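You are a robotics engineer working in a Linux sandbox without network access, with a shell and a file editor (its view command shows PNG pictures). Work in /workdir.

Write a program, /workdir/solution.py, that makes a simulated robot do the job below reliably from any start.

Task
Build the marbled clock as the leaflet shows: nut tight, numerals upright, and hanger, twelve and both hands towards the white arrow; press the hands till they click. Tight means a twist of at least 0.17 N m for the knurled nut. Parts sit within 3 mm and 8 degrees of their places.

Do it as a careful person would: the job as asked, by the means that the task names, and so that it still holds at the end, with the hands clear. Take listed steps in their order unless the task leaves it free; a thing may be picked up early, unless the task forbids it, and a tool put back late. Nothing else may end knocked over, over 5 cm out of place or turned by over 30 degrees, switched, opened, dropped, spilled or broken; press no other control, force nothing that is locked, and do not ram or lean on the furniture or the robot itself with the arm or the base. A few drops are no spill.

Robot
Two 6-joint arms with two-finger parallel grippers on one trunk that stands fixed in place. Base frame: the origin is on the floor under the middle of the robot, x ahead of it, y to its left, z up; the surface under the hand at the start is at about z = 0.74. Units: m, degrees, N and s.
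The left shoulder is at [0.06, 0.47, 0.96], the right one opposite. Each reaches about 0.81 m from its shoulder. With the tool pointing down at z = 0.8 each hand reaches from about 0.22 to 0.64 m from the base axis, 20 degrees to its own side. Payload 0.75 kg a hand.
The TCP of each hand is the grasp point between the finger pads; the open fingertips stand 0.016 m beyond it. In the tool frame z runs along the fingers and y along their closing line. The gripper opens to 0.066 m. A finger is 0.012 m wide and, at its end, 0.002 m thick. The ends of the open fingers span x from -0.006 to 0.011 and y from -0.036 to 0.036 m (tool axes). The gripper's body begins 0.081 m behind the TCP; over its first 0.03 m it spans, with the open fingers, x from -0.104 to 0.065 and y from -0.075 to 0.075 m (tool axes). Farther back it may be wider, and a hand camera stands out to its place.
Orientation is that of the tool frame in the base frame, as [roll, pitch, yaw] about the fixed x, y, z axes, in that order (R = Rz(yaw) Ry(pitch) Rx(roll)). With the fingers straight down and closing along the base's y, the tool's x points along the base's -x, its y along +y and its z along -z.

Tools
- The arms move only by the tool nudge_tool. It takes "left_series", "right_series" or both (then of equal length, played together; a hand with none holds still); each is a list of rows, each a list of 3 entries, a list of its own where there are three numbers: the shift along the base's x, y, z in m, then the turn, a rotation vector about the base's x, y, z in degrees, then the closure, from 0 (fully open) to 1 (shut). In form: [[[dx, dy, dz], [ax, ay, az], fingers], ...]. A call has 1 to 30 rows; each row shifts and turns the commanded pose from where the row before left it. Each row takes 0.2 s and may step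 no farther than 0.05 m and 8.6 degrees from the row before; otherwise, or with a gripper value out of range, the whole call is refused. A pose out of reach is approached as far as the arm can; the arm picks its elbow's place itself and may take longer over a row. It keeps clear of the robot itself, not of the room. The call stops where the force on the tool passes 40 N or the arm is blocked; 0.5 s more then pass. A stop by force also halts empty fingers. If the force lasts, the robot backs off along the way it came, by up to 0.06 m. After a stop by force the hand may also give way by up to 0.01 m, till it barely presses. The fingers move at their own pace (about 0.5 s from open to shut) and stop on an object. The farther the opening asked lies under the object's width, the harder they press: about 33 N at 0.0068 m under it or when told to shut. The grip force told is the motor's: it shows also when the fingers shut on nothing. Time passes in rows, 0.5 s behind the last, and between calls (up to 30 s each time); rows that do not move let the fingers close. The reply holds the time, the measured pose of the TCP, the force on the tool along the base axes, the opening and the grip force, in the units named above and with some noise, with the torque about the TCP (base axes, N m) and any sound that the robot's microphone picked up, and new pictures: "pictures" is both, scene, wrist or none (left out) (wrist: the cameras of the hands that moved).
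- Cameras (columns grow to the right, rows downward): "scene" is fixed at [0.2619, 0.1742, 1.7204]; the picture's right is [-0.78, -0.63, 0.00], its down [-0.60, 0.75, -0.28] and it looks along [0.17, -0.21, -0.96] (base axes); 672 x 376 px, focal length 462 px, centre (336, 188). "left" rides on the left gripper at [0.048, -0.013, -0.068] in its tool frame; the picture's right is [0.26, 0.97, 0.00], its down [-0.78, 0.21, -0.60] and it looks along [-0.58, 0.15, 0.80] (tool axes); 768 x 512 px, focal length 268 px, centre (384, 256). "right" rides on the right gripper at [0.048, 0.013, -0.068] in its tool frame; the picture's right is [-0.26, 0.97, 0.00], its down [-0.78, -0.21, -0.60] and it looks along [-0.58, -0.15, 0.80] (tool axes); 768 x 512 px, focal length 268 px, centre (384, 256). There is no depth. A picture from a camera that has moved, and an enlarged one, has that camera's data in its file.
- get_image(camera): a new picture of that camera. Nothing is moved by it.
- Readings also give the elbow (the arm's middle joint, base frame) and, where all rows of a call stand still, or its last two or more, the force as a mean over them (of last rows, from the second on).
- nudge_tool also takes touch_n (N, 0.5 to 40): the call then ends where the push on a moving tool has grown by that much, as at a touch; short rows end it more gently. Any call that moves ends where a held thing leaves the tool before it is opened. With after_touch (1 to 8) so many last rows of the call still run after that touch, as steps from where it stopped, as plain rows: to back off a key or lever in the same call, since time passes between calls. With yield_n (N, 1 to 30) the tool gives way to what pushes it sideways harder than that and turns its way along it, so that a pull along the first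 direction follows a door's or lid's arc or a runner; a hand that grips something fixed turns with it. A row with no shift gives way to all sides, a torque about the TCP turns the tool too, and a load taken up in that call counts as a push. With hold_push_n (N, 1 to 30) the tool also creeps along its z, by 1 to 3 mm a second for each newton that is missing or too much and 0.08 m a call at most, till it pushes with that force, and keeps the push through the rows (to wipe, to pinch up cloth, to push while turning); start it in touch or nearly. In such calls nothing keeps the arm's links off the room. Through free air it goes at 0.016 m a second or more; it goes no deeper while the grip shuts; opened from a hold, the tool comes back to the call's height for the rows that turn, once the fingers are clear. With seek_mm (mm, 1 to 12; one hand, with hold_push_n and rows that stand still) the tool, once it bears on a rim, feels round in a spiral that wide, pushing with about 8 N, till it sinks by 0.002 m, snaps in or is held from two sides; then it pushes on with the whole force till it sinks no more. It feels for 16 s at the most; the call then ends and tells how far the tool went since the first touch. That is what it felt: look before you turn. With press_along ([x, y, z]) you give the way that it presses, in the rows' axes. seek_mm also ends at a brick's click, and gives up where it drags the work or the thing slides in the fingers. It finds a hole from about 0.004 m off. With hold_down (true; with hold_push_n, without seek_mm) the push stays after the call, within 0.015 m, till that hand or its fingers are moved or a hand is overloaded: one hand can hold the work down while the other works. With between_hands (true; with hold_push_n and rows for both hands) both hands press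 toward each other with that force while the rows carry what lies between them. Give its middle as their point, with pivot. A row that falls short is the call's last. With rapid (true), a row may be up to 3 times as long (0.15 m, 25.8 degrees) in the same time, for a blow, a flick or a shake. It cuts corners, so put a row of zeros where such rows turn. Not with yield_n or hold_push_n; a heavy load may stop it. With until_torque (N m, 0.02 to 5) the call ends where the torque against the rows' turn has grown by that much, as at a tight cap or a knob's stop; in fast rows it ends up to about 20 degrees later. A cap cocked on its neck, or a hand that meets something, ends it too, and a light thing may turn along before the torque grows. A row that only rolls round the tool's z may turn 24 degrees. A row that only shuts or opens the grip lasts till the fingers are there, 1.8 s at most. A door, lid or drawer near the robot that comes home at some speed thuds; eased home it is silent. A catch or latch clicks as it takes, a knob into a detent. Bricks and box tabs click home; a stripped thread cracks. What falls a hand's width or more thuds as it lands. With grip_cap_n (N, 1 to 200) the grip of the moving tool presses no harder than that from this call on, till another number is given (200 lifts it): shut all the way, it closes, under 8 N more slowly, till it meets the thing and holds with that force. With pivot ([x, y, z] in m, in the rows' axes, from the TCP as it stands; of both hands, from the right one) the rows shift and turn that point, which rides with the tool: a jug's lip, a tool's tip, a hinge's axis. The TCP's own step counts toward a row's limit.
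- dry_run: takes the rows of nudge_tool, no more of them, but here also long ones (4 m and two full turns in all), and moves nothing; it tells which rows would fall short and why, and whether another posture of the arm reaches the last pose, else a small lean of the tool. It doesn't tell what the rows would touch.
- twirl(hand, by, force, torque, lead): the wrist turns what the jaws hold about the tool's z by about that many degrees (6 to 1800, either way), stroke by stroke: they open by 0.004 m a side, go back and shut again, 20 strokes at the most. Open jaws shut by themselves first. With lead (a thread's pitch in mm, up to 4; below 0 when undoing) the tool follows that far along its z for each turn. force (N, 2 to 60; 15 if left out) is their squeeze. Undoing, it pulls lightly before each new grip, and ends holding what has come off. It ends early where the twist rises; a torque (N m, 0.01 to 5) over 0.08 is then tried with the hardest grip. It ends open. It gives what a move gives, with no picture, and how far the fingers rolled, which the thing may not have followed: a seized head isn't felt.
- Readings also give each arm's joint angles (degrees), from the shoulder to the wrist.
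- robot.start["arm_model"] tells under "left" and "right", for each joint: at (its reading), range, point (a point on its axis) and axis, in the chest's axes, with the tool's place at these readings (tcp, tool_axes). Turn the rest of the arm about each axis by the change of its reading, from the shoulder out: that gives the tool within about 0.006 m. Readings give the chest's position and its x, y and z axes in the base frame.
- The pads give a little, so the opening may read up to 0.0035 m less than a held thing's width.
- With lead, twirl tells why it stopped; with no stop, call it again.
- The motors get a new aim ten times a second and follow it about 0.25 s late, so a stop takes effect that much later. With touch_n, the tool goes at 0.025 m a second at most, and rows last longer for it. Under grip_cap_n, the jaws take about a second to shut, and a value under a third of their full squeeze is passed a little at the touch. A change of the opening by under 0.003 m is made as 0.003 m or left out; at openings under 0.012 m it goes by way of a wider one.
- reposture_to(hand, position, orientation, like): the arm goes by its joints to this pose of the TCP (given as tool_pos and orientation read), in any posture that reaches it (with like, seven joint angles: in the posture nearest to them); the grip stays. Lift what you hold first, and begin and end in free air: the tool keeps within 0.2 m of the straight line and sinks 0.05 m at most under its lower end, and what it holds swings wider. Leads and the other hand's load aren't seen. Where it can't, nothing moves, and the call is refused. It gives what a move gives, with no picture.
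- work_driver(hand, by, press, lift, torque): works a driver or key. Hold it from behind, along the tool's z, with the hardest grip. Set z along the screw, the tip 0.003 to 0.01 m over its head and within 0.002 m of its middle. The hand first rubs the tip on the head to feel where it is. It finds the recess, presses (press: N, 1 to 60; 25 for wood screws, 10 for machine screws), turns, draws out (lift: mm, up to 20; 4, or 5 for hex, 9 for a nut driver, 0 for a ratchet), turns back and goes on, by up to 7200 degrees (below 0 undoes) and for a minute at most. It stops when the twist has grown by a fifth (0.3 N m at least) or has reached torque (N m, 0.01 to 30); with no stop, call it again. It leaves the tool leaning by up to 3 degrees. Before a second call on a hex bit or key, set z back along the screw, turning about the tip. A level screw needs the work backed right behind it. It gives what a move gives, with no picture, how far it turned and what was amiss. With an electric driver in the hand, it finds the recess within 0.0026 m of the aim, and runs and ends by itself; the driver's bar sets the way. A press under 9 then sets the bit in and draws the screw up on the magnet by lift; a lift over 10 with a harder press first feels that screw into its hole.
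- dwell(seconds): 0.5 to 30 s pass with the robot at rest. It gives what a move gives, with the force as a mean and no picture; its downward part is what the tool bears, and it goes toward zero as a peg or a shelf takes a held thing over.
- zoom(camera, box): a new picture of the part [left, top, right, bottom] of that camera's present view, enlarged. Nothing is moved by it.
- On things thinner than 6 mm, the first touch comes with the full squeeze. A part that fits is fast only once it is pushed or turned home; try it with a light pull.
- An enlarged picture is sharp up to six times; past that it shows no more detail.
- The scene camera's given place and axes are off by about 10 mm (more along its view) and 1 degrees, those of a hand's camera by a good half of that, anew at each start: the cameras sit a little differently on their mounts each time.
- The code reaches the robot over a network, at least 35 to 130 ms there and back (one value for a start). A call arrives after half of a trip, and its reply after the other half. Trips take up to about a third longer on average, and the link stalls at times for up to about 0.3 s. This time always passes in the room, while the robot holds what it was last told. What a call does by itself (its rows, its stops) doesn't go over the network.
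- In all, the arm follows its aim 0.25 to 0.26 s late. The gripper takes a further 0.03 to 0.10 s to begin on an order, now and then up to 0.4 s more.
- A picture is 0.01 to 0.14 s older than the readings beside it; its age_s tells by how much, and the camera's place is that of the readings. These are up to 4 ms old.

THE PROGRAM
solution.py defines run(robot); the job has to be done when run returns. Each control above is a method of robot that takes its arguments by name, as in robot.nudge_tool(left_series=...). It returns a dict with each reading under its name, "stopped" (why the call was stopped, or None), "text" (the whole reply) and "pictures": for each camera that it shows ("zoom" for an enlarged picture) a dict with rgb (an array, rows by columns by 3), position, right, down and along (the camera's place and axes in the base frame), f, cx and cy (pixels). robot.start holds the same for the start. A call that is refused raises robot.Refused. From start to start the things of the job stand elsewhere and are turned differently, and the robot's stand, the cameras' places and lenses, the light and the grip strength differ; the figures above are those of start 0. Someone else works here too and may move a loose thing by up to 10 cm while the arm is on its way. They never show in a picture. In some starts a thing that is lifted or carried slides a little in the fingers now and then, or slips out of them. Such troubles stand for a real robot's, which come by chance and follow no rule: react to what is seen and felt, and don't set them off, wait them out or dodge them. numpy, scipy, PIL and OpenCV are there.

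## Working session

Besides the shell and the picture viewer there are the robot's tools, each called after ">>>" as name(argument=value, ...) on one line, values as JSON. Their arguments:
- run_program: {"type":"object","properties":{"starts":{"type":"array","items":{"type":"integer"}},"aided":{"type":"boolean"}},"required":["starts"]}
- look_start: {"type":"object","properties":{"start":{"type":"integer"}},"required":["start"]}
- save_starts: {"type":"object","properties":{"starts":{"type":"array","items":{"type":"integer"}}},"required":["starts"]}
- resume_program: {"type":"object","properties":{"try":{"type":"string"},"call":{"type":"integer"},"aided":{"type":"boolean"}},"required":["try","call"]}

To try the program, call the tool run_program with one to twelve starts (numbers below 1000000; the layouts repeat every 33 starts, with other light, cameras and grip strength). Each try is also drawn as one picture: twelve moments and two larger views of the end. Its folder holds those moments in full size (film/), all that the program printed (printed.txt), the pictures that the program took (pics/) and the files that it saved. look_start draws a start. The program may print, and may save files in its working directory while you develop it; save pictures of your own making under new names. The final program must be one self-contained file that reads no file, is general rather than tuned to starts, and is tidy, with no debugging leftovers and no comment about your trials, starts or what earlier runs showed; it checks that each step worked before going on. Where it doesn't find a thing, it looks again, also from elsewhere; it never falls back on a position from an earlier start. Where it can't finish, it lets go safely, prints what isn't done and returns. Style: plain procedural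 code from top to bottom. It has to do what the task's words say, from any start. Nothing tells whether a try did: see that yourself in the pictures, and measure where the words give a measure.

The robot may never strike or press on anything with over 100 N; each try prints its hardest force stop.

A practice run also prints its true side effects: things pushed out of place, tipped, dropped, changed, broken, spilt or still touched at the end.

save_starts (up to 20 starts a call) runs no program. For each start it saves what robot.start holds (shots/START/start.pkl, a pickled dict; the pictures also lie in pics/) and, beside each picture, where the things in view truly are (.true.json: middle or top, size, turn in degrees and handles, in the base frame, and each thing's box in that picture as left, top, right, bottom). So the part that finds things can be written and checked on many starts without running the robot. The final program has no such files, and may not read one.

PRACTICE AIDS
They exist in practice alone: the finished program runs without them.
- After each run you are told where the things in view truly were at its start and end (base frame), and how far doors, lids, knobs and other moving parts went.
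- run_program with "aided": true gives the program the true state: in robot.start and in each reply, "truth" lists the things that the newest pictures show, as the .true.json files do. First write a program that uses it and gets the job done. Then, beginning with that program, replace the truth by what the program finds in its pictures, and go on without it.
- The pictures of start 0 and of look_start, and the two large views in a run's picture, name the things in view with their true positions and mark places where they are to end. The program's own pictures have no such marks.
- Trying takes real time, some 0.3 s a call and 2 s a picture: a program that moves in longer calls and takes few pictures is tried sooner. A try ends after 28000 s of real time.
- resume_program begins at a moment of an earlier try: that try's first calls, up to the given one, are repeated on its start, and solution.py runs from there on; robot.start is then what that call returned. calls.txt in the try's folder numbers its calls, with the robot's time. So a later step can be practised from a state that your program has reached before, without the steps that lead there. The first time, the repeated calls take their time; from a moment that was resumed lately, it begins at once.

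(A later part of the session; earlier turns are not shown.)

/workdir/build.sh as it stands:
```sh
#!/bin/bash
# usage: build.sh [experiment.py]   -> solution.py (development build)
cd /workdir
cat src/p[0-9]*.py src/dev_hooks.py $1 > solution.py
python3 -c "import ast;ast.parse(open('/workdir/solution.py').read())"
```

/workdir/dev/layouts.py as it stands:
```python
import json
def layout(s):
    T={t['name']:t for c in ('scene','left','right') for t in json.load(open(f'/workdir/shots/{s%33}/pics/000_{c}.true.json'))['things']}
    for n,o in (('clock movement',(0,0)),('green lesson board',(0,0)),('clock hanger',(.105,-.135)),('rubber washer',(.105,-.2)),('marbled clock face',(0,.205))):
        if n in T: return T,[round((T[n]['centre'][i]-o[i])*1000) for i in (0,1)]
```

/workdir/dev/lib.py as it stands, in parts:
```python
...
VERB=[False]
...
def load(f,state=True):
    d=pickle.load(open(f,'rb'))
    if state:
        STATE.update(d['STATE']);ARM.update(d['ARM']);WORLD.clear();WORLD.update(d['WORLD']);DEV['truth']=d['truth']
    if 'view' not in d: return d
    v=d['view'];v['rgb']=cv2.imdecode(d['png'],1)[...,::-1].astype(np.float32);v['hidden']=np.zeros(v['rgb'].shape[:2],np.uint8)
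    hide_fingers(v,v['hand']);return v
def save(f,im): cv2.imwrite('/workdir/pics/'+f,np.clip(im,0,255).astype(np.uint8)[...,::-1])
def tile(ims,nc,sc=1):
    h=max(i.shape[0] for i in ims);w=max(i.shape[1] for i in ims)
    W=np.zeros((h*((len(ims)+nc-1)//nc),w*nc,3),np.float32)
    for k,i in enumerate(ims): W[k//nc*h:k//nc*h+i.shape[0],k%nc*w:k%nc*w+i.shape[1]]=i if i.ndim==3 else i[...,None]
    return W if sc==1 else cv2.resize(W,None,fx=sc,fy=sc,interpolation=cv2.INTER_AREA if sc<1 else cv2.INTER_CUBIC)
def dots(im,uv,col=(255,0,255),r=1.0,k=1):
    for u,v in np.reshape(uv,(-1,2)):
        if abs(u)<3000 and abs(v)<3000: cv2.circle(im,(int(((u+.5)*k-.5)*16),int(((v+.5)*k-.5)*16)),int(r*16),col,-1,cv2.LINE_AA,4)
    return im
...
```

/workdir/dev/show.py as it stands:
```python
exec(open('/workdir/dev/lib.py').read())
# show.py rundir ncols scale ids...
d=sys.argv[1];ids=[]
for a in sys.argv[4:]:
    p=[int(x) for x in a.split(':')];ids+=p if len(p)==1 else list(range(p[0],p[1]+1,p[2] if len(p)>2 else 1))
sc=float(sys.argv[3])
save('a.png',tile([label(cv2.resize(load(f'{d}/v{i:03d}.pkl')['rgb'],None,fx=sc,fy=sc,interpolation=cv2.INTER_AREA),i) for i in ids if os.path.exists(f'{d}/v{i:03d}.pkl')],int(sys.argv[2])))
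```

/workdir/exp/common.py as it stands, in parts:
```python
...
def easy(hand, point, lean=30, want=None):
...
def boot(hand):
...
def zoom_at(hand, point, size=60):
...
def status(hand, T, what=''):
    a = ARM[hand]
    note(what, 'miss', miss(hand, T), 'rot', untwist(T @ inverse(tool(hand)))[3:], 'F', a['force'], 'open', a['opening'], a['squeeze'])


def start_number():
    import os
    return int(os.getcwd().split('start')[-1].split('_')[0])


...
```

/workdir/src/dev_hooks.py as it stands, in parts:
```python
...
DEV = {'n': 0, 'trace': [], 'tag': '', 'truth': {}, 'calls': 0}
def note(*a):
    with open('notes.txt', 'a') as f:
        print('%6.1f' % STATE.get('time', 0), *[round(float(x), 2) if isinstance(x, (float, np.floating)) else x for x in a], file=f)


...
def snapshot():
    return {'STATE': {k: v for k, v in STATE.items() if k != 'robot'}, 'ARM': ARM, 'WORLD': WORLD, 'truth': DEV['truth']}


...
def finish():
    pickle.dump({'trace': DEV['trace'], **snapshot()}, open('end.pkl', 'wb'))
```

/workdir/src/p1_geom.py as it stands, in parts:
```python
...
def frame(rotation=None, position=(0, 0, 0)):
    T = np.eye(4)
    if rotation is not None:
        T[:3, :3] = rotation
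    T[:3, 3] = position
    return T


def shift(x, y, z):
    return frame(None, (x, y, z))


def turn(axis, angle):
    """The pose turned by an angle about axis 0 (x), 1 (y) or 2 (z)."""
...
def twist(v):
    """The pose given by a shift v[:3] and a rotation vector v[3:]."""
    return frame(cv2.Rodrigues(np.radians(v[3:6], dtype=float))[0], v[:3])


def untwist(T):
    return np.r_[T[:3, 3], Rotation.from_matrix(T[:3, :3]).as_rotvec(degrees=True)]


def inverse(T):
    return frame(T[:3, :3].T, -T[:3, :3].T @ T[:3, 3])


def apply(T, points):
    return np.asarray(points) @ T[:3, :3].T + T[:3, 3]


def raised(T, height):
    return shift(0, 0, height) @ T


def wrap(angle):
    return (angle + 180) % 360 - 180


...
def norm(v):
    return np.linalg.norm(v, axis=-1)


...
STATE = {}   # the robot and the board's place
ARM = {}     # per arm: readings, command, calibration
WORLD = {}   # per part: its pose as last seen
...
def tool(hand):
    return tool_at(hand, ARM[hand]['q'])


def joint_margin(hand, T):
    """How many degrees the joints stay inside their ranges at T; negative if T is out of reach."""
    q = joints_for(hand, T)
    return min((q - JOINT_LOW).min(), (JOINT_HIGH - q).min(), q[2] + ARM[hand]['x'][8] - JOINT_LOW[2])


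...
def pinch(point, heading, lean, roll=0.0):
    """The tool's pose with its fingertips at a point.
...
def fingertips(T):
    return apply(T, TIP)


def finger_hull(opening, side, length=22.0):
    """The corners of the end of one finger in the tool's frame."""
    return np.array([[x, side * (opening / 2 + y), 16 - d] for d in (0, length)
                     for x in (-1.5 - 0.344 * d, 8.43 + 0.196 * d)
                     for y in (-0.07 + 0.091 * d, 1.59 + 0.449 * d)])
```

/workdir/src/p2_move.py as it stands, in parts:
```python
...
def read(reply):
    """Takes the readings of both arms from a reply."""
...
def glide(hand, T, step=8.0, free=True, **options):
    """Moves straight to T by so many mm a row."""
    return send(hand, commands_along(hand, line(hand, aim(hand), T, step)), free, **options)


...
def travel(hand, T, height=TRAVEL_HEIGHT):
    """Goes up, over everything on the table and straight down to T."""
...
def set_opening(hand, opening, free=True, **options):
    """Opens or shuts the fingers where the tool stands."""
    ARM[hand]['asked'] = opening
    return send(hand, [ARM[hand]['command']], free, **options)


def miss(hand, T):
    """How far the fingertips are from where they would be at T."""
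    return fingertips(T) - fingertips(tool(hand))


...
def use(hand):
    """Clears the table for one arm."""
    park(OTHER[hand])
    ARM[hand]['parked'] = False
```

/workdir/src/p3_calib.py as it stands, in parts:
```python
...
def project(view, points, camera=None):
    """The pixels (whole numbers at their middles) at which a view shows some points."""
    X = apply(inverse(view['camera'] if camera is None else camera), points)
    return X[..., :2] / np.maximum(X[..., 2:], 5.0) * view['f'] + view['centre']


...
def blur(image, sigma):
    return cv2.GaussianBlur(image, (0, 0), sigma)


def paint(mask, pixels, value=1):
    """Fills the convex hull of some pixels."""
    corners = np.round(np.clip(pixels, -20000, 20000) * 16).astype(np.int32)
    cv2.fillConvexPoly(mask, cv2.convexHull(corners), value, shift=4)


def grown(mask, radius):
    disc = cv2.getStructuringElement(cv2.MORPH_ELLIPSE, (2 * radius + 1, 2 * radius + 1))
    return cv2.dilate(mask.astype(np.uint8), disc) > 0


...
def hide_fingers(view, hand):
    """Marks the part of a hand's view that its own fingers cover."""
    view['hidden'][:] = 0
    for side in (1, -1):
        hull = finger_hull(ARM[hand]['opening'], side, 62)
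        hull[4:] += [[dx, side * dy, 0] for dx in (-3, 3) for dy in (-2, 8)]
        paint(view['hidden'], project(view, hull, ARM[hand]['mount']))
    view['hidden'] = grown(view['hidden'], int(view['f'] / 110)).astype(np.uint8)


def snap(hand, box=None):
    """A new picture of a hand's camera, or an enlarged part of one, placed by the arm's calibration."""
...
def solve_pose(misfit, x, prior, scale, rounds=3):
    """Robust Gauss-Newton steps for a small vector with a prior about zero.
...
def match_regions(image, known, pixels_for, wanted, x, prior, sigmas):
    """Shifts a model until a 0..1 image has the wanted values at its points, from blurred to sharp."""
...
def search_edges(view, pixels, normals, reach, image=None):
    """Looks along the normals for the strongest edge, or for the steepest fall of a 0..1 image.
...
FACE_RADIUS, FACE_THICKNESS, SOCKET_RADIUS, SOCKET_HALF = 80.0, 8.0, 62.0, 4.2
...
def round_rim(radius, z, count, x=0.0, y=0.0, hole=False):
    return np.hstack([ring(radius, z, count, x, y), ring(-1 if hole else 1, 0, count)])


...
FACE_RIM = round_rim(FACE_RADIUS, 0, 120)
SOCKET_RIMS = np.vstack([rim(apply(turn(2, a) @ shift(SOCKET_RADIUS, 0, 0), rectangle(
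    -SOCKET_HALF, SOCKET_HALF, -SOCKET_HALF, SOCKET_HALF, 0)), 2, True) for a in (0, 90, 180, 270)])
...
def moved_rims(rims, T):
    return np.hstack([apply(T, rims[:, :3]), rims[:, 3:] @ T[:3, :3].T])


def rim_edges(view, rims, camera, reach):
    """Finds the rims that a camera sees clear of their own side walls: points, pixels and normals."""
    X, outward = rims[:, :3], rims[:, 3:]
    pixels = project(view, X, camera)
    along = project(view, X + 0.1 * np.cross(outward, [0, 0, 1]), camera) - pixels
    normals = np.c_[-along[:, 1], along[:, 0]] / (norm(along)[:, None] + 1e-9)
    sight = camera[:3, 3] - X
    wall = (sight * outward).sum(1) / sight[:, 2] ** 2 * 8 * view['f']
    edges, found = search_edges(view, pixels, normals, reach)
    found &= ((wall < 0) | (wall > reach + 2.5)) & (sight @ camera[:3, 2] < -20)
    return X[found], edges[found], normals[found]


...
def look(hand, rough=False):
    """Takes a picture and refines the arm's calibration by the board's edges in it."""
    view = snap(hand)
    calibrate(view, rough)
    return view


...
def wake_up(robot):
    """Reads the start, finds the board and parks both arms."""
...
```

```bash
cd /workdir && head -5 runs/012_start0/calls.txt | cut -c1-200; wc -l runs/012_start0/calls.txt; cat >> src/dev_hooks.py <<'E'


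class Counted:
    def __init__(self, robot):
        self.robot, self.start, self.Refused = robot, robot.start, robot.Refused

    def __getattr__(self, name):
        def call(**k):
            DEV['calls'] += 1
            return getattr(self.robot, name)(**k)
        return call


def checkpoint(name):
    pickle.dump({'calls': DEV['calls'], 'n': DEV['n'], **snapshot()}, open('cp_%s.pkl' % name, 'wb'))
    note('CHECKPOINT', name, 'call', DEV['calls'])


def restore(robot, path):
    d = pickle.load(open(path, 'rb'))
    STATE.update(d['STATE'], robot=Counted(robot)); ARM.update(d['ARM']); WORLD.update(d['WORLD'])
    DEV.update(calls=d['calls'], truth=d['truth'])
E
cat >> exp/common.py <<'E'


NAMES = {'hanger': 'clock hanger', 'washer': 'rubber washer', 'face': 'marbled clock face', 'nut': 'knurled nut', 'hour': 'hour hand', 'minute': 'minute hand',
         'twelve': 'numeral twelve peg', 'three': 'numeral three peg', 'six': 'numeral six peg', 'nine': 'numeral nine peg', 'movement': 'clock movement'}
BACK = {'hanger': 14, 'hour': 14, 'minute': 23}


def truth(name):
    """reference point (hole/hub, mid height), yaw, tilt in the board frame"""
    ns = {}
    exec(open('/workdir/dev/layouts.py').read(), ns)
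    c = ns['layout'](start_number())[1]
    t = DEV['truth'][NAMES[name]]
    yaw = wrap(t['yaw'] + 90)
    p = np.array(t['centre']) * 1000 - [*c, 0] - BACK.get(name, 0) * turn(2, yaw)[:3, 0]
    return p, yaw, t['tilt']


def settle(hand, T, tol=0.7, tries=4):
    for _ in range(tries):
        if norm(miss(hand, T) * [1, 1, 0.6]) < tol:
            break
        glide(hand, T)


def shot(hand, tag, name=None, size=70):
    DEV['tag'] = tag
    zoom_at(hand, fingertips(tool(hand)), size)
    if name:
        p, yaw, tilt = truth(name)
        note(tag, name, p, 'yaw', yaw, 'tilt', tilt, 'in tool', apply(inverse(tool(hand)), p), 'tips', fingertips(tool(hand)), 'open', ARM[hand]['opening'], ARM[hand]['squeeze'], ARM[hand]['force'])


def grab(hand, name, T, opening, cap=200):
    ARM[hand]['asked'] = opening
    travel(hand, raised(T, 25)); look(hand)
    glide(hand, raised(T, 12)); settle(hand, raised(T, 12), 1.0)
    glide(hand, T, 4); settle(hand, T, 1.0, 2)
    status(hand, T, 'down')
    shot(hand, 'before', name)
    set_opening(hand, 0, grip_cap_n=cap)
    shot(hand, 'shut', name)
    glide(hand, raised(T, 25), 5)
    shot(hand, 'lifted', name)
E
cat > exp/e4.py <<'E'


def put(hand, name, T, rel, zs, opening):
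    """T: tool orientation; rel: the hole in the tool frame"""
    def at(z):
        return frame(T[:3, :3], np.array([0, 0, z]) - T[:3, :3] @ rel)
    travel(hand, at(815)); look(hand); settle(hand, at(813))
    shot(hand, 'over', name)
    for z in zs:
        glide(hand, at(z), 3, free=False)
        status(hand, at(z), 'z %d' % z)
    shot(hand, 'down', name)
    set_opening(hand, opening, free=False)
    shot(hand, 'released', name)
    glide(hand, at(830), 8)
    shot(hand, 'up', name)


def run(robot):
    wake_up(Counted(robot))
    boot('left')
    h = 'right'
    boot(h)
    checkpoint('booted')
    T = pinch((91 + 6, -135, 759.5), 0, 30)
    note('margin', joint_margin(h, T))
    grab(h, 'hanger', T, 40)
    rel = apply(inverse(tool(h)), truth('hanger')[0])
    put(h, 'hanger', T, rel, (798, 786, 775), 40)
    checkpoint('hanger')
    T = pinch((105, -200, 760), 0, 30)
    grab(h, 'washer', T, 42, 10)
    rel = apply(inverse(tool(h)), truth('washer')[0])
    put(h, 'washer', T, rel, (798, 786, 777), 42)
    checkpoint('washer')
    h = 'left'
    use(h)
    best = None
    for a in (25, 115, 205, 295):
        for hd in (a + 90, a - 90):
            for ln in (45, 35, -45):
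                p = np.array([0, 205, 0]) + 73.1 * turn(2, a)[:3, 0]
                m = min(joint_margin(h, pinch(p + [0, 0, 790], hd, ln)), joint_margin(h, pinch(73.1 * turn(2, a - 25)[:3, 0] + [0, 0, 800], hd - 25, ln)))
                if m > 0: note('face option', a, hd, ln, m)
    finish()
E
./build.sh "exp/common.py exp/e4.py"
```

```text
1 0.8 s nudge_tool
2 1.6 s reposture_to
3 4.9 s nudge_tool
4 5.7 s nudge_tool
5 6.5 s reposture_to
147 runs/012_start0/calls.txt
```

>>> run_program(starts=[0], aided=true)

```text
start 0: the program ran to its end; ended at 152 s after 82 calls; force stops 0; side effects: none; picture: runs/013_start0/film.png
truly, at the start (base frame, m): clock hanger middle [0.555, -0.185, 0.761], turned -90.0 degrees; rubber washer middle [0.555, -0.25, 0.761], turned 90.0 degrees; marbled clock face middle [0.45, 0.155, 0.786], turned -65.0 degrees; numeral twelve peg middle [0.531, -0.129, 0.76], turned 15.0 degrees; numeral three peg middle [0.606, -0.08, 0.76], turned -137.0 degrees; numeral six peg middle [0.366, -0.193, 0.76], turned 20.0 degrees; numeral nine peg middle [0.356, -0.129, 0.76], turned 64.0 degrees; knurled nut middle [0.454, -0.15, 0.756], turned -58.0 degrees; hour hand middle [0.307, -0.202, 0.756], turned -98.0 degrees; minute hand middle [0.543, -0.045, 0.757], turned 10.0 degrees; clock movement middle [0.45, -0.05, 0.78], turned -90.0 degrees; green lesson board middle [0.45, -0.05, 0.761], turned -90.0 degrees; thin pin middle [0.336, 0.335, 0.774], turned 90.0 degrees; thick pin middle [0.374, 0.335, 0.774], turned 90.0 degrees; thick pin middle [0.415, 0.336, 0.774], turned 90.0 degrees; folded paint shirt middle [0.43, -0.485, 0.771], turned -89.0 degrees
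truly, at the end (base frame, m): clock hanger middle [0.464, -0.051, 0.77], turned -90.0 degrees; rubber washer middle [0.45, -0.051, 0.772], turned 90.0 degrees; marbled clock face middle [0.45, 0.155, 0.786], turned -65.0 degrees; numeral twelve peg middle [0.531, -0.129, 0.76], turned 15.0 degrees; numeral three peg middle [0.606, -0.08, 0.76], turned -137.0 degrees; numeral six peg middle [0.366, -0.193, 0.76], turned 20.0 degrees; numeral nine peg middle [0.356, -0.129, 0.76], turned 64.0 degrees; knurled nut middle [0.454, -0.15, 0.756], turned -58.0 degrees; hour hand middle [0.307, -0.202, 0.756], turned -98.0 degrees; minute hand middle [0.543, -0.045, 0.757], turned 10.0 degrees; folded paint shirt middle [0.43, -0.485, 0.771], turned -89.0 degrees; thin pin middle [0.416, 0.375, 0.774], turned 90.0 degrees; thin pin middle [0.455, 0.376, 0.774], turned 90.0 degrees; folded paint shirt middle [0.44, -0.481, 0.75], turned -91.0 degrees; guide peg middle [0.374, 0.375, 0.765], turned 90.0 degrees; thin pin middle [0.336, 0.335, 0.774], turned 90.0 degrees
```

```bash
cd /workdir && d=$(ls -d runs/*_start0 | tail -1); echo $d; grep -v -e calib -e ' pic ' $d/notes.txt | cut -c1-220; tail -2 $d/calls.txt | cut -c1-100
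```

```text
runs/013_start0
  20.4 mount left [ 2.55 -5.25  0.6   0.32  0.09 -0.67] 1.0 0.06
  20.4 mount ok True
  66.1 mount right [-4.69 -8.22 -3.2   0.03 -0.02 -0.13] 1.0 0.07
  66.1 mount ok True
  95.3 CHECKPOINT booted call 32
  95.3 margin 14.65
 101.4 down miss [-0.01 -0.66  0.37] rot [ 0.04 -0.05  0.05] F [-1.3 -1.7  3.2] open 40.0 0.1
 101.4 before hanger [  91. -135.  761.] yaw 0.0 tilt 0 in tool [-0.69 -0.5  11.39] tips [  96.93 -135.51  759.09] open 40.0 0.1 [-1.3 -1.7  3.2]
 102.5 shut hanger [  91. -135.  761.] yaw 0.0 tilt 0 in tool [-0.82  0.23 11.42] tips [  97.03 -134.75  759.2 ] open 24.8 33.5 [2.4 0.9 3.8]
 104.3 lifted hanger [  90. -137.  786.] yaw 0.0 tilt 0 in tool [-0.53 -0.33 11.36] tips [  95.81 -137.35  783.99] open 24.8 33.1 [ 9.6  6.4 -6.2]
 111.3 over hanger [  0.   0. 812.] yaw 0.0 tilt 0 in tool [ 0.02  0.26 11.78] tips [  5.11   0.28 810.07] open 24.8 32.6 [ 6.4 10.3 -5.3]
 113.0 z 798 miss [ 0.87  1.76 -0.03] rot [ 0.18 -0.32  0.1 ] F [-3.5 -4.4  2.6] open 24.8 33.3
 114.6 z 786 miss [-0.99  0.57 -7.74] rot [-0.27  0.2   0.12] F [-5.1 -3.8  9.5] open 24.8 32.7
 116.0 z 775 miss [ -1.76  -0.88 -16.23] rot [-0.29  0.73  0.21] F [-10.4  -9.9  17.5] open 24.9 33.1
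 116.0 down hanger [  1.  -1. 791.] yaw 0.0 tilt 7 in tool [-1.14  0.52 11.25] tips [  7.42  -0.49 789.29] open 24.9 33.1 [-10.4  -9.9  17.5]
 117.7 released hanger [  0.   0. 770.] yaw 0.0 tilt 0 in tool [-11.89  -0.01  29.07] tips [  6.61  -0.15 789.08] open 39.8 0.1 [ 0.1  0.9 -0.5]
 119.8 up hanger [  0.   0. 770.] yaw 0.0 tilt 0 in tool [-29.89  -4.    63.73] tips [  5.24  -3.75 828.03] open 39.8 0.1 [ 0.3  0.2 -5.3]
 119.8 CHECKPOINT hanger call 56
 127.0 down miss [ 0.47 -0.29 -1.07] rot [ 0.07  0.11 -0.14] F [-6.3 -4.   3.9] open 42.8 0.0
 127.0 before washer [ 105. -200.  761.] yaw -180.0 tilt 0 in tool [ 3.73 -0.85 16.47] tips [ 104.57 -200.85  761.3 ] open 42.8 0.0 [-6.3 -4.   3.9]
 129.0 shut washer [ 107. -198.  763.] yaw -180.0 tilt 1 in tool [ 4.52 -0.72 15.5 ] tips [ 106.38 -198.72  762.06] open 27.3 8.9 [-1.2 -1.1  3.2]
 130.7 lifted washer [ 104. -201.  784.] yaw -180.0 tilt 1 in tool [ 4.52 -0.72 15.93] tips [ 103.15 -201.73  783.44] open 27.1 8.5 [ 7.1  6.2 -6.7]
 137.8 over washer [  2.   0. 816.] yaw -180.0 tilt 1 in tool [ 4.27 -0.15 16.84] tips [  0.91  -0.15 816.33] open 27.1 8.7 [-1.6 -0.2 -5.1]
 140.5 z 798 miss [-0.09 -0.67  3.49] rot [-0.12  0.11 -0.19] F [ 0.4 -2.   3.1] open 29.1 12.3
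 142.1 z 786 miss [ 0.33 -1.07  1.89] rot [-0.22  0.13 -0.17] F [2.3 0.5 3.2] open 29.1 12.0
 143.4 z 777 miss [ 0.53 -0.97  1.54] rot [-0.23  0.25 -0.2 ] F [1.9 0.6 3.1] open 29.1 12.3
 143.4 down washer [  0.  -1. 776.] yaw -180.0 tilt 1 in tool [ 5.04  0.31 16.09] tips [ -1.38  -0.7  775.3 ] open 29.1 12.3 [1.9 0.6 3.1]
 144.5 released washer [  0.  -1. 772.] yaw -180.0 tilt 0 in tool [ 3.89 -0.11 18.63] tips [ -1.66  -1.11 774.07] open 42.1 0.0 [-0.1 -1.1  3.5]
 146.6 up washer [  0.  -1. 772.] yaw -180.0 tilt 0 in tool [-20.97   0.83  65.52] tips [ -3.22  -0.11 827.14] open 42.1 0.1 [ 0.   0.1 -6.1]
 146.6 CHECKPOINT washer call 81
 151.5 face option 115 205 -45 19.86
 151.5 face option 115 25 45 19.76
 151.5 face option 115 25 35 19.9
 151.5 face option 205 295 45 11.06
 151.5 face option 205 295 35 3.75
 151.5 face option 205 115 -45 10.61
81 146.7 s zoom
82 151.5 s nudge_tool
```

```bash
cd /workdir && grep ' pic ' runs/013_start0/notes.txt | awk '{printf "%s:%s ",$3,$5}'; python3 dev/show.py runs/013_start0 4 0.45 10 11 12 14 15 16 19 20 21 23 24 25
```

```text
1: 2: 3: 4: 5: 6: 7: 8: 9: 10:before 11:shut 12:lifted 13:lifted 14:over 15:down 16:released 17:up 18:up 19:before 20:shut 21:lifted 22:lifted 23:over 24:down 25:released 26:up 
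```

View /workdir/pics/a.png

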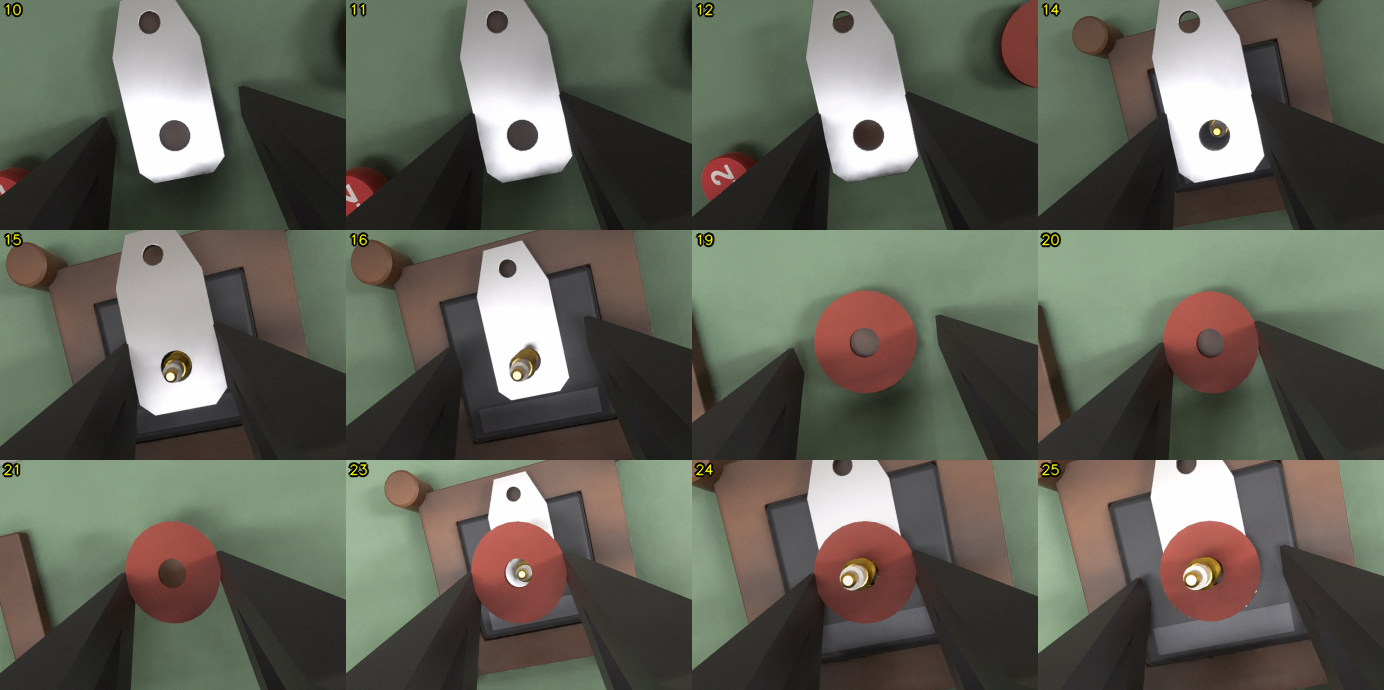

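```bash
cd /workdir && cat > exp/e5.py <<'E'


def run(robot):
    restore(robot, '/workdir/runs/013_start0/cp_washer.pkl')
    h = 'left'
    use(h)
    ln = 35
    G = turn(2, 115) @ shift(73.1, 0, 0) @ turn(2, -90) @ pinch((0, 0, 0), 0, ln) @ shift(5, 0, 0)   # lowest corner on the face's top
    T = shift(0, 205, 790 - 3.5) @ G
    ARM[h]['asked'] = 19.2
    travel(h, raised(T, 30)); look(h)
    glide(h, raised(T, 8)); settle(h, raised(T, 7), 0.8)
    shot(h, 'above', 'face', 50)
    glide(h, raised(T, -1), 3, free=False)
    status(h, T, 'down')
    shot(h, 'before', 'face', 50)
    set_opening(h, 0, free=False)
    shot(h, 'shut', 'face', 50)
    glide(h, raised(T, 12), 3)
    shot(h, 'lift', 'face', 50)
    glide(h, raised(T, 40), 5)
    shot(h, 'lifted', 'face', 50)
    look(h)
    checkpoint('facelift')
    finish()
E
./build.sh "exp/common.py exp/e5.py"
```

```text
(no output)
```

>>> resume_program(try="013_start0", call=81, aided=true)

```text
start 0: the program ran to its end; ended at 167 s after 18 calls; force stops 0; side effects: clock dial is still touched; picture: runs/014_start0/film.png
truly, at the start (base frame, m): clock hanger middle [0.555, -0.185, 0.761], turned -90.0 degrees; rubber washer middle [0.555, -0.25, 0.761], turned 90.0 degrees; marbled clock face middle [0.45, 0.155, 0.786], turned -65.0 degrees; numeral twelve peg middle [0.531, -0.129, 0.76], turned 15.0 degrees; numeral three peg middle [0.606, -0.08, 0.76], turned -137.0 degrees; numeral six peg middle [0.366, -0.193, 0.76], turned 20.0 degrees; numeral nine peg middle [0.356, -0.129, 0.76], turned 64.0 degrees; knurled nut middle [0.454, -0.15, 0.756], turned -58.0 degrees; hour hand middle [0.307, -0.202, 0.756], turned -98.0 degrees; minute hand middle [0.543, -0.045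, 0.757], turned 10.0 degrees; clock movement middle [0.45, -0.05, 0.78], turned -90.0 degrees; green lesson board middle [0.45, -0.05, 0.761], turned -90.0 degrees; thin pin middle [0.336, 0.335, 0.774], turned 90.0 degrees; thick pin middle [0.374, 0.335, 0.774], turned 90.0 degrees; thick pin middle [0.415, 0.336, 0.774], turned 90.0 degrees; folded paint shirt middle [0.43, -0.485, 0.771], turned -89.0 degrees
truly, at the end (base frame, m): clock hanger middle [0.464, -0.051, 0.77], turned -90.0 degrees; rubber washer middle [0.45, -0.051, 0.772], turned 90.0 degrees; marbled clock face middle [0.447, 0.156, 0.827], turned -67.0 degrees; numeral twelve peg middle [0.531, -0.129, 0.76], turned 15.0 degrees; numeral three peg middle [0.606, -0.08, 0.76], turned -137.0 degrees; numeral six peg middle [0.366, -0.193, 0.76], turned 20.0 degrees; numeral nine peg middle [0.356, -0.129, 0.76], turned 64.0 degrees; knurled nut middle [0.454, -0.15, 0.756], turned -58.0 degrees; hour hand middle [0.307, -0.202, 0.756], turned -98.0 degrees; minute hand middle [0.543, -0.045, 0.757], turned 10.0 degrees; thick pin middle [0.415, 0.336, 0.774], turned 90.0 degrees; thick pin middle [0.374, 0.335, 0.774], turned 90.0 degrees; thin pin middle [0.336, 0.335, 0.774], turned 90.0 degrees; pin block middle [0.395, 0.355, 0.753], turned -90.0 degrees; thin pin middle [0.416, 0.375, 0.774], turned 90.0 degrees; thin pin middle [0.455, 0.376, 0.774], turned 90.0 degrees
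```

```bash
cd /workdir && d=$(ls -d runs/*_start0* | tail -1); echo $d; grep -v -e calib -e ' pic ' $d/notes.txt | cut -c1-220; tail -2 $d/calls.txt | cut -c1-100;  python3 dev/show.py $d 3 0.5 2:7
```

```text
runs/014_start0
 160.8 above face [  0. 205. 786.] yaw 25.0 tilt 0 in tool [-7.88 72.69 23.51] tips [-26.28 273.   798.45] open 19.6 0.1 [ 0.7  1.2 -5.2]
 162.3 down miss [0.8  0.32 1.99] rot [-0.04 -0.13 -0.07] F [-1.9 -0.2  5. ] open 19.5 0.0
 162.3 before face [ -1. 206. 791.] yaw 24.0 tilt 8 in tool [ 1.32 72.01 10.36] tips [-26.96 273.35 787.67] open 19.5 0.0 [-1.9 -0.2  5. ]
 163.4 shut face [ -1. 205. 790.] yaw 23.0 tilt 8 in tool [ 0.18 73.18 10.64] tips [-26.87 273.7  787.57] open 12.7 33.4 [-3.2  1.7  4.4]
 165.0 lift face [  0. 207. 797.] yaw 24.0 tilt 4 in tool [-1.69 72.97 13.97] tips [-26.18 275.32 798.63] open 12.7 32.9 [ 0.3 -0.4 -7.4]
 167.1 lifted face [ -3. 206. 827.] yaw 23.0 tilt 4 in tool [-2.32 72.63 13.52] tips [-28.02 274.46 828.65] open 12.7 32.9 [ 0.4  1.1 -7.5]
 167.1 CHECKPOINT facelift call 99
98 167.2 s zoom
99 167.3 s get_image
```

View /workdir/pics/a.png

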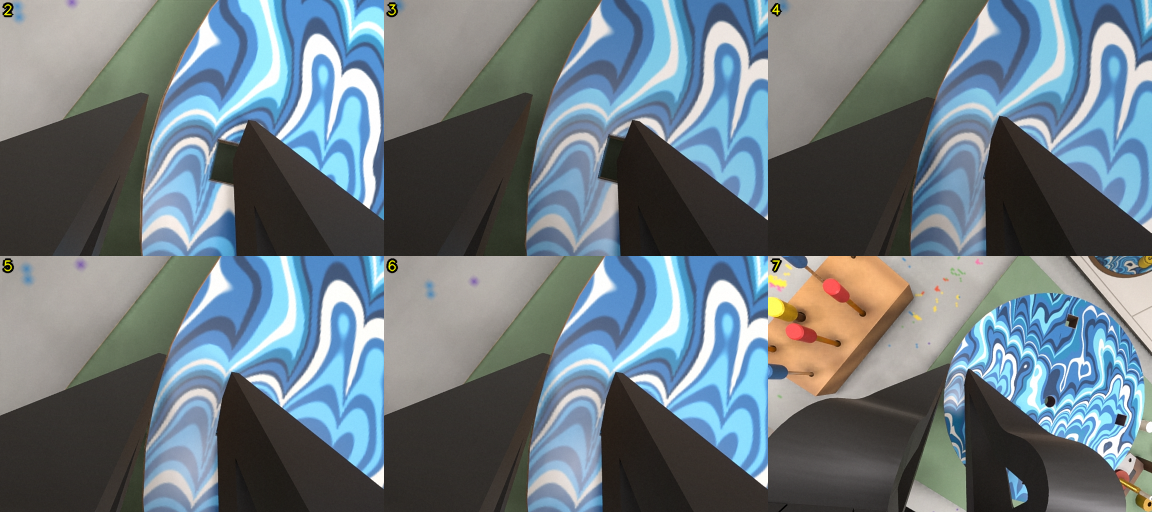

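```bash
cd /workdir && cat > src/p4_parts.py <<'E'


# ---------------------------------------------------------------- the face

FACE_DETAIL = np.vstack([SOCKET_RIMS, round_rim(SOCKET_HALF, 0, 16, hole=True)])


def blueness(rgb):
    return np.clip(((rgb[..., 2] - rgb[..., 0]) / (rgb.sum(-1) + 30) - 0.04) / 0.04, 0, 1) * (rgb[..., 2] > rgb[..., 1])


def fit_face(view, guess, spread):
    """Finds the pose of the face's upper side near a guess; None if it isn't there."""
    prior = np.diag(1 / np.asarray(spread, float) ** 2)
    size = int(view['f'] / norm(view['camera'][:3, 3] - guess[:3, 3]) * 3) + 1
    marbled = ~grown(~grown(blueness(view['rgb']) > 0.5, size), size)
    grid = np.arange(-110, 111, 4.0)
    X = np.stack(np.broadcast_arrays(grid[:, None], grid[None, :], 0.0), -1)
    disc = (norm(X) < FACE_RADIUS).astype(np.float32)
    v = match_regions(marbled, view['hidden'] == 0, lambda v: project(view, apply(guess @ twist(v), X)),
                      lambda sigma, v: blur(disc, sigma * 3 / size / 4), np.zeros(6), prior, (12, 6, 3))
    light = np.clip((view['rgb'][..., 2] - 40) / 60, 0, 1)
    for reach in (8, 5, 3, 2):
        T = guess @ twist(v)
        rims = moved_rims(np.vstack([FACE_RIM, FACE_DETAIL]), T)
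        points, edges, normals = rim_edges(view, rims, view['camera'], reach, light)
        points = apply(inverse(T), points)

        def misfit(v):
            return ((project(view, apply(guess @ twist(v), points)) - edges) * normals).sum(1)

        v, _ = solve_pose(misfit, v, prior, reach / 5)
    good = abs(misfit(v)) < 0.8
    note('face', v, good.sum(), len(good), (good & (norm(points) < 75)).sum())  #DEV
    return guess @ twist(v)
E
python3 - <<'E'
s=open('/workdir/src/p3_calib.py').read()
s=s.replace('''def rim_edges(view, rims, camera, reach):''','''def rim_edges(view, rims, camera, reach, image=None):''')
s=s.replace('''    normals = np.c_[-along[:, 1], along[:, 0]] / (norm(along)[:, None] + 1e-9)
    sight = camera[:3, 3] - X
    wall = (sight * outward).sum(1) / sight[:, 2] ** 2 * 8 * view['f']
    edges, found = search_edges(view, pixels, normals, reach)
    found &= ((wall < 0) | (wall > reach + 2.5)) & (sight @ camera[:3, 2] < -20)''','''    normals = np.c_[along[:, 1], -along[:, 0]] / (norm(along)[:, None] + 1e-9)
    sight = camera[:3, 3] - X
    wall = (sight * outward).sum(1) / sight[:, 2] ** 2 * 8 * view['f']
    edges, found = search_edges(view, pixels, normals, reach, image)
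    found &= ((wall < 0) | (wall > reach + 2.5) | (image is not None)) & (sight @ camera[:3, 2] < -20)''')
open('/workdir/src/p3_calib.py','w').write(s)
E
cat > /tmp/t.py <<'E'
exec(open('/workdir/dev/lib.py').read())
VERB[0]=True
ims=[]
for n,g in ((1,shift(0,205,790)@turn(2,25)),(7,shift(-1,206,829)@turn(2,25))):
    v=load('runs/014_start0/v%03d.pkl'%n)
    t=time.time();T=fit_face(v,g,[3,3,3,4,4,3]);print(time.time()-t,untwist(T))
    im=v['rgb'].copy();R=moved_rims(np.vstack([FACE_RIM,FACE_DETAIL]),T);dots(im,project(v,R[:,:3]),r=0.8)
    X=R[0];p=project(v,X[:3]);a=project(v,X[:3]+.1*np.cross(X[3:],[0,0,1]))-p;print(np.array([a[1],-a[0]])@(project(v,X[:3]+X[3:])-p))
    ims.append(im)
save('a.png',tile(ims,2))
E
python3 /tmp/t.py
```

```text
face [ 0.29  0.58  1.22  0.64  0.42 -0.2 ] 59 71 45
0.060286760330200195 [  0.02 205.65 791.22   0.53   0.55  24.8 ]
0.4132957458582231
face [-1.14  0.27  2.68 -3.67 -0.72 -1.54] 42 48 38
0.0513303279876709 [ -2.15 205.76 831.68  -3.45  -1.51  23.45]
0.6521473792751338
```

View /workdir/pics/a.png

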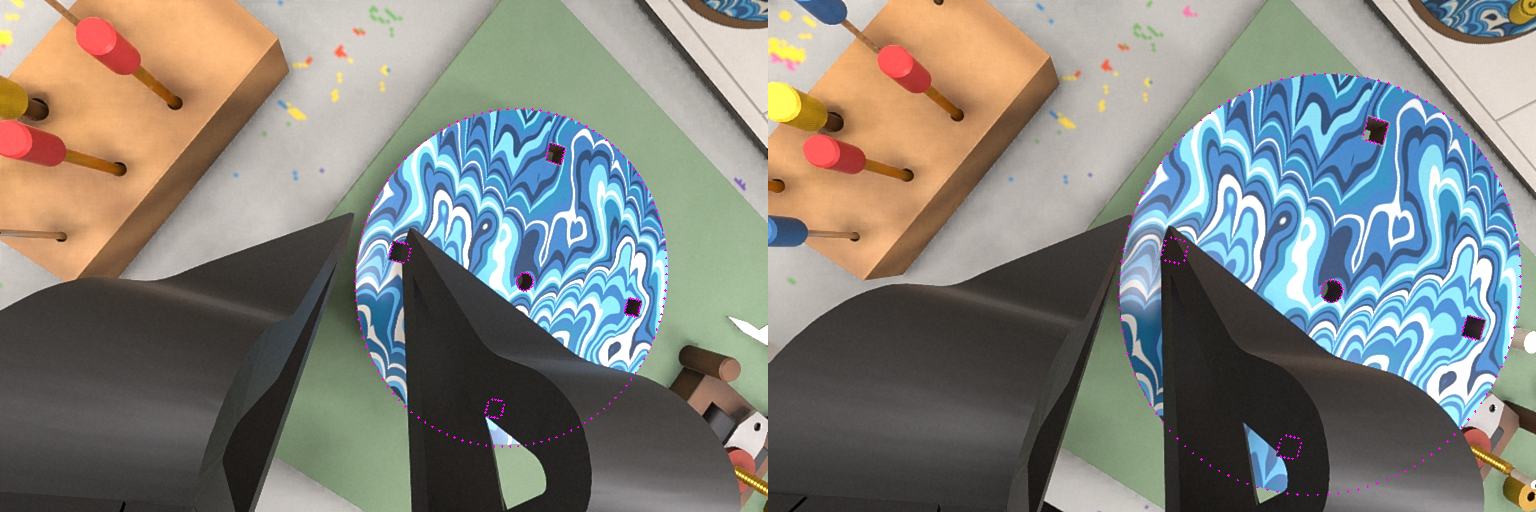

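```bash
cd /workdir && python3 - <<'E'
s=open('/workdir/src/p3_calib.py').read()
old=s[s.index("    for side in (1, -1):\n        hull = finger_hull(ARM[hand]['opening'], side, 62)"):s.index("    view['hidden'] = grown(")]
new='''    for side in (1, -1):
        hull = finger_hull(ARM[hand]['opening'], side, 75)
        hull[4:] += [[dx, side * dy, 0] for dx in (-3, 3) for dy in (-2, 2)]
        root = (FINGER_ROOT + [0, ARM[hand]['opening'] / 2, 0]) * [1, side, 1]
        for part in (hull, root):
            paint(view['hidden'], project(view, part, ARM[hand]['mount']))
'''
s=s.replace(old,new)
open('/workdir/src/p3_calib.py','w').write(s)
s=open('/workdir/src/p1_geom.py').read()
s+='''

FINGER_ROOT = np.array([[x, y, z] for z, xs, ys in ((-18, (-13, 15), (5, 17)), (-27, (-18, 18), (7, 38)),
                                                    (-65, (-28, 25), (8, 60))) for x in xs for y in ys], float)
'''
open('/workdir/src/p1_geom.py','w').write(s)
E
cat > /tmp/t.py <<'E'
exec(open('/workdir/dev/lib.py').read())
ims=[]
for f in ('014_start0/v007','013_start0/v002','013_start0/v009','013_start0/v006'):
    v=load('runs/%s.pkl'%f)
    im=255*(v['rgb']/255)**0.6;im[cv2.Canny(v['hidden']*255,50,100)>0]=(255,0,255);ims.append(im)
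save('a.png',tile(ims,2,0.7))
E
python3 /tmp/t.py
```

```text
(no output)
```

View /workdir/pics/a.png

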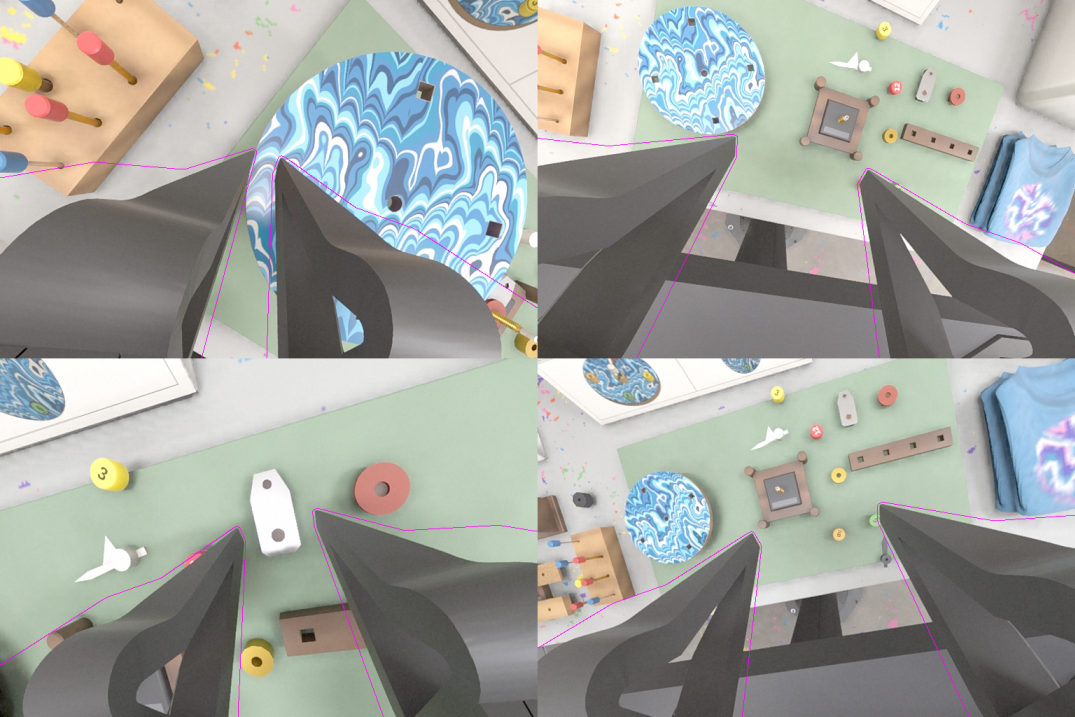

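```bash
cd /workdir && python3 - <<'E'
s=open('/workdir/src/p1_geom.py').read()
s=s.replace("(7, 38))","(7, 33))")
open('/workdir/src/p1_geom.py','w').write(s)
s=open('/workdir/src/p4_parts.py').read()
s=s.replace('''        rims = moved_rims(np.vstack([FACE_RIM, FACE_DETAIL]), T)
        points, edges, normals = rim_edges(view, rims, view['camera'], reach, light)
''','''        found = [rim_edges(view, moved_rims(rims, T), view['camera'], reach, image)
                 for rims, image in ((FACE_RIM, None), (FACE_DETAIL, light))]
        points, edges, normals = (np.vstack(both) for both in zip(*found))
''')
open('/workdir/src/p4_parts.py','w').write(s)
E
cat > exp/e6.py <<'E'


def run(robot):
    restore(robot, '/workdir/runs/014_start0/cp_facelift.pkl')
    h = 'left'
    F = fit_face(snap(h), shift(-1, 206, 829) @ turn(2, 25), [3, 3, 3, 4, 4, 3])
    rel = inverse(tool(h)) @ F

    def at(z):
        return shift(0, 0, z + 8) @ inverse(rel)
    travel(h, at(822), 835)
    v = look(h)
    F = fit_face(v, tool(h) @ rel, [1, 1, 1, 1, 1, 1]); rel = inverse(tool(h)) @ F
    note('F', untwist(F)); shot(h, 'over', 'face'); note('minus truth', F[:3, 3] - truth('face')[0])
    for k in range(4):
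        glide(h, at(810))
        e = untwist(tool(h) @ rel); note('e', e)
        if norm(e[:2]) < 1: break
    for z in (798, 790, 782, 774):
        glide(h, at(z), 3, free=False)
        note(z, untwist(tool(h) @ rel), ARM[h]['force'])
    F = fit_face(snap(h), tool(h) @ rel, [2, 2, 2, 3, 3, 2]); note('F', untwist(F))
    shot(h, 'down', 'face')
    set_opening(h, 18, free=False)
    shot(h, 'released', 'face')
    glide(h, raised(tool(h), 40), 5)
    shot(h, 'up', 'face')
    STATE['face_on'] = True
    note('F', untwist(fit_face(look(h), shift(0, 0, 781), [1, 1, 2, 1, 1, 5])))
    checkpoint('face')
    h = 'right'
    use(h)
    p = truth('nut')[0]
    T = easy(h, (p[0], p[1], 752 + 4.0), 30, -10)
    grab(h, 'nut', T, 36)
    checkpoint('nutlift')
    finish()
E
./build.sh "exp/common.py exp/e6.py"
cat > dev/last.sh <<'E'
#!/bin/bash
# last.sh [ncols scale ids...] : notes of the newest run, and its pictures
cd /workdir; d=$(ls -d runs/* | tail -1); echo $d; grep -v -e calib -e ' pic ' $d/notes.txt | cut -c1-200
grep ' pic ' $d/notes.txt | awk '{printf "%s:%s ",$3,$5}'
[ -n "$1" ] && python3 dev/show.py $d "$@"; true
E
chmod +x dev/last.sh
```

```text
(no output)
```

>>> resume_program(try="014_start0", call=99, aided=true)

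```text
start 0: the program ran to its end; ended at 206 s after 36 calls; force stops 0; side effects: clock dial is still touched; clock nut is still touched; picture: runs/015_start0/film.png
truly, at the start (base frame, m): clock hanger middle [0.555, -0.185, 0.761], turned -90.0 degrees; rubber washer middle [0.555, -0.25, 0.761], turned 90.0 degrees; marbled clock face middle [0.45, 0.155, 0.786], turned -65.0 degrees; numeral twelve peg middle [0.531, -0.129, 0.76], turned 15.0 degrees; numeral three peg middle [0.606, -0.08, 0.76], turned -137.0 degrees; numeral six peg middle [0.366, -0.193, 0.76], turned 20.0 degrees; numeral nine peg middle [0.356, -0.129, 0.76], turned 64.0 degrees; knurled nut middle [0.454, -0.15, 0.756], turned -58.0 degrees; hour hand middle [0.307, -0.202, 0.756], turned -98.0 degrees; minute hand middle [0.543, -0.045, 0.757], turned 10.0 degrees; clock movement middle [0.45, -0.05, 0.78], turned -90.0 degrees; green lesson board middle [0.45, -0.05, 0.761], turned -90.0 degrees; thin pin middle [0.336, 0.335, 0.774], turned 90.0 degrees; thick pin middle [0.374, 0.335, 0.774], turned 90.0 degrees; thick pin middle [0.415, 0.336, 0.774], turned 90.0 degrees; folded paint shirt middle [0.43, -0.485, 0.771], turned -89.0 degrees
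truly, at the end (base frame, m): rubber washer middle [0.45, -0.053, 0.778], turned 84.0 degrees; marbled clock face middle [0.453, -0.077, 0.804], turned -93.0 degrees; numeral twelve peg middle [0.531, -0.129, 0.76], turned 14.0 degrees; numeral three peg middle [0.606, -0.08, 0.76], turned -137.0 degrees; numeral nine peg middle [0.356, -0.129, 0.76], turned 63.0 degrees; knurled nut middle [0.442, -0.146, 0.773], turned -57.0 degrees; hour hand middle [0.307, -0.202, 0.756], turned -98.0 degrees; minute hand middle [0.543, -0.045, 0.757], turned 10.0 degrees; clock movement middle [0.45, -0.054, 0.785], turned -90.0 degrees; green lesson board middle [0.45, -0.05, 0.761], turned -90.0 degrees; thin pin middle [0.416, 0.375, 0.774], turned 90.0 degrees; thin pin middle [0.455, 0.376, 0.774], turned 90.0 degrees; guide peg middle [0.374, 0.375, 0.765], turned 90.0 degrees; thin pin middle [0.336, 0.335, 0.774], turned 90.0 degrees; thick pin middle [0.374, 0.335, 0.774], turned 90.0 degrees; comb bar middle [0.525, 0.63, 0.826], turned -90.0 degrees
```

```bash
cd /workdir && dev/last.sh 3 0.45 2 4 8 10 11 12
```

```text
runs/015_start0
 167.1 face [-0.58  0.1  -5.15  1.75 -0.42 -0.91] 96 107 42
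 170.7 face [-0.01 -0.04 -0.13  0.06 -0.08 -0.01] 92 106 42
 170.7 F [ -0.92   1.36 825.25   0.29  -0.03   0.04]
 170.7 over face [ -1.   1. 821.] yaw 0.0 tilt 0 in tool [-5.3  73.86 20.48] tips [  2.6   75.09 828.13] open 12.7 33.1 [-0.7  0.5  1.7]
 170.7 minus truth [0.08 0.36 4.25]
 171.8 e [  0.63   1.02 818.42   0.33  -0.1   -0.1 ]
 172.6 e [  1.26  -0.59 819.39  -0.47  -0.2    0.35]
 173.4 e [ -2.14  -0.49 817.04   0.16   0.28  -0.41]
 174.2 e [  0.4    1.71 816.76   0.58   0.     0.07]
 175.6 798 [  2.48  -1.75 810.33  -0.63  -0.51   0.08] [-4.   8.6  5.5]
 176.7 790 [  1.11  -1.57 797.72  -0.13  -0.31  -0.04] [-0.4  2.   2.7]
 178.0 782 [  1.3   -2.3  793.51  -0.28  -0.41   0.06] [-5.2  9.   4.7]
 179.8 REPLY left stopped in row 3 (left hand): the held thing left the tool; the commanded pose is now the measured one ['stopped in row 3 (left hand): the held thing left the tool; the commanded pos
 179.8 774 [  0.72  -3.85 784.85  -0.61  -0.32  -0.13] [-2.1  4.3 -0.2]
 179.8 face [-2.78  3.08 -2.55  0.59  0.5  -1.29] 91 100 42
 179.8 F [ -0.75  -0.07 782.47  -0.02   0.1   -1.4 ]
 179.8 down face [  0.   0. 778.] yaw -1.0 tilt 0 in tool [-8.39 70.19 21.61] tips [  5.68  70.63 786.81] open 0.0 25.9 [-2.1  4.3 -0.2]
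 181.1 released face [  0.   0. 778.] yaw -1.0 tilt 0 in tool [-9.2  69.61 21.83] tips [  6.49  70.06 787.47] open 18.0 0.2 [-0.2  1.5  0.3]
 183.6 up face [  0.   0. 778.] yaw -1.0 tilt 0 in tool [-38.61  68.33  56.79] tips [ 10.35  71.02 832.35] open 18.0 0.1 [-0.8  0.4 -4.9]
 183.6 face [-0.71  0.42  1.16 -0.07 -0.14 -1.08] 95 111 43
 183.6 F [ -0.71   0.42 782.16  -0.07  -0.14  -1.08]
 183.6 CHECKPOINT face call 118
 202.7 down miss [-3.19  0.04 -2.23] rot [-0.45  0.35  0.23] F [-3.3 -8.9 11.4] open 35.5 0.0
 202.7 before nut [   4. -100.  756.] yaw 32.0 tilt 0 in tool [-0.46 -0.3  16.66] tips [   6.98 -100.86  758.56] open 35.5 0.0 [-3.3 -8.9 11.4]
 203.8 shut nut [   4. -100.  757.] yaw 32.0 tilt 0 in tool [ 2.68 -0.46 14.41] tips [   5.4  -100.71  756.03] open 23.8 33.1 [-3.5 -9.1 10.8]
 205.7 lifted nut [ -8. -96. 773.] yaw 33.0 tilt 1 in tool [ 2.6  -0.4  14.55] tips [ -6.59 -96.64 772.17] open 23.8 33.5 [ 5.3  4.3 -6.5]
 205.7 CHECKPOINT nutlift call 135
1: 2: 3:over 4:over 5:down 6:released 7:up 8:up 9:up 10:before 11:shut 12:lifted 
```

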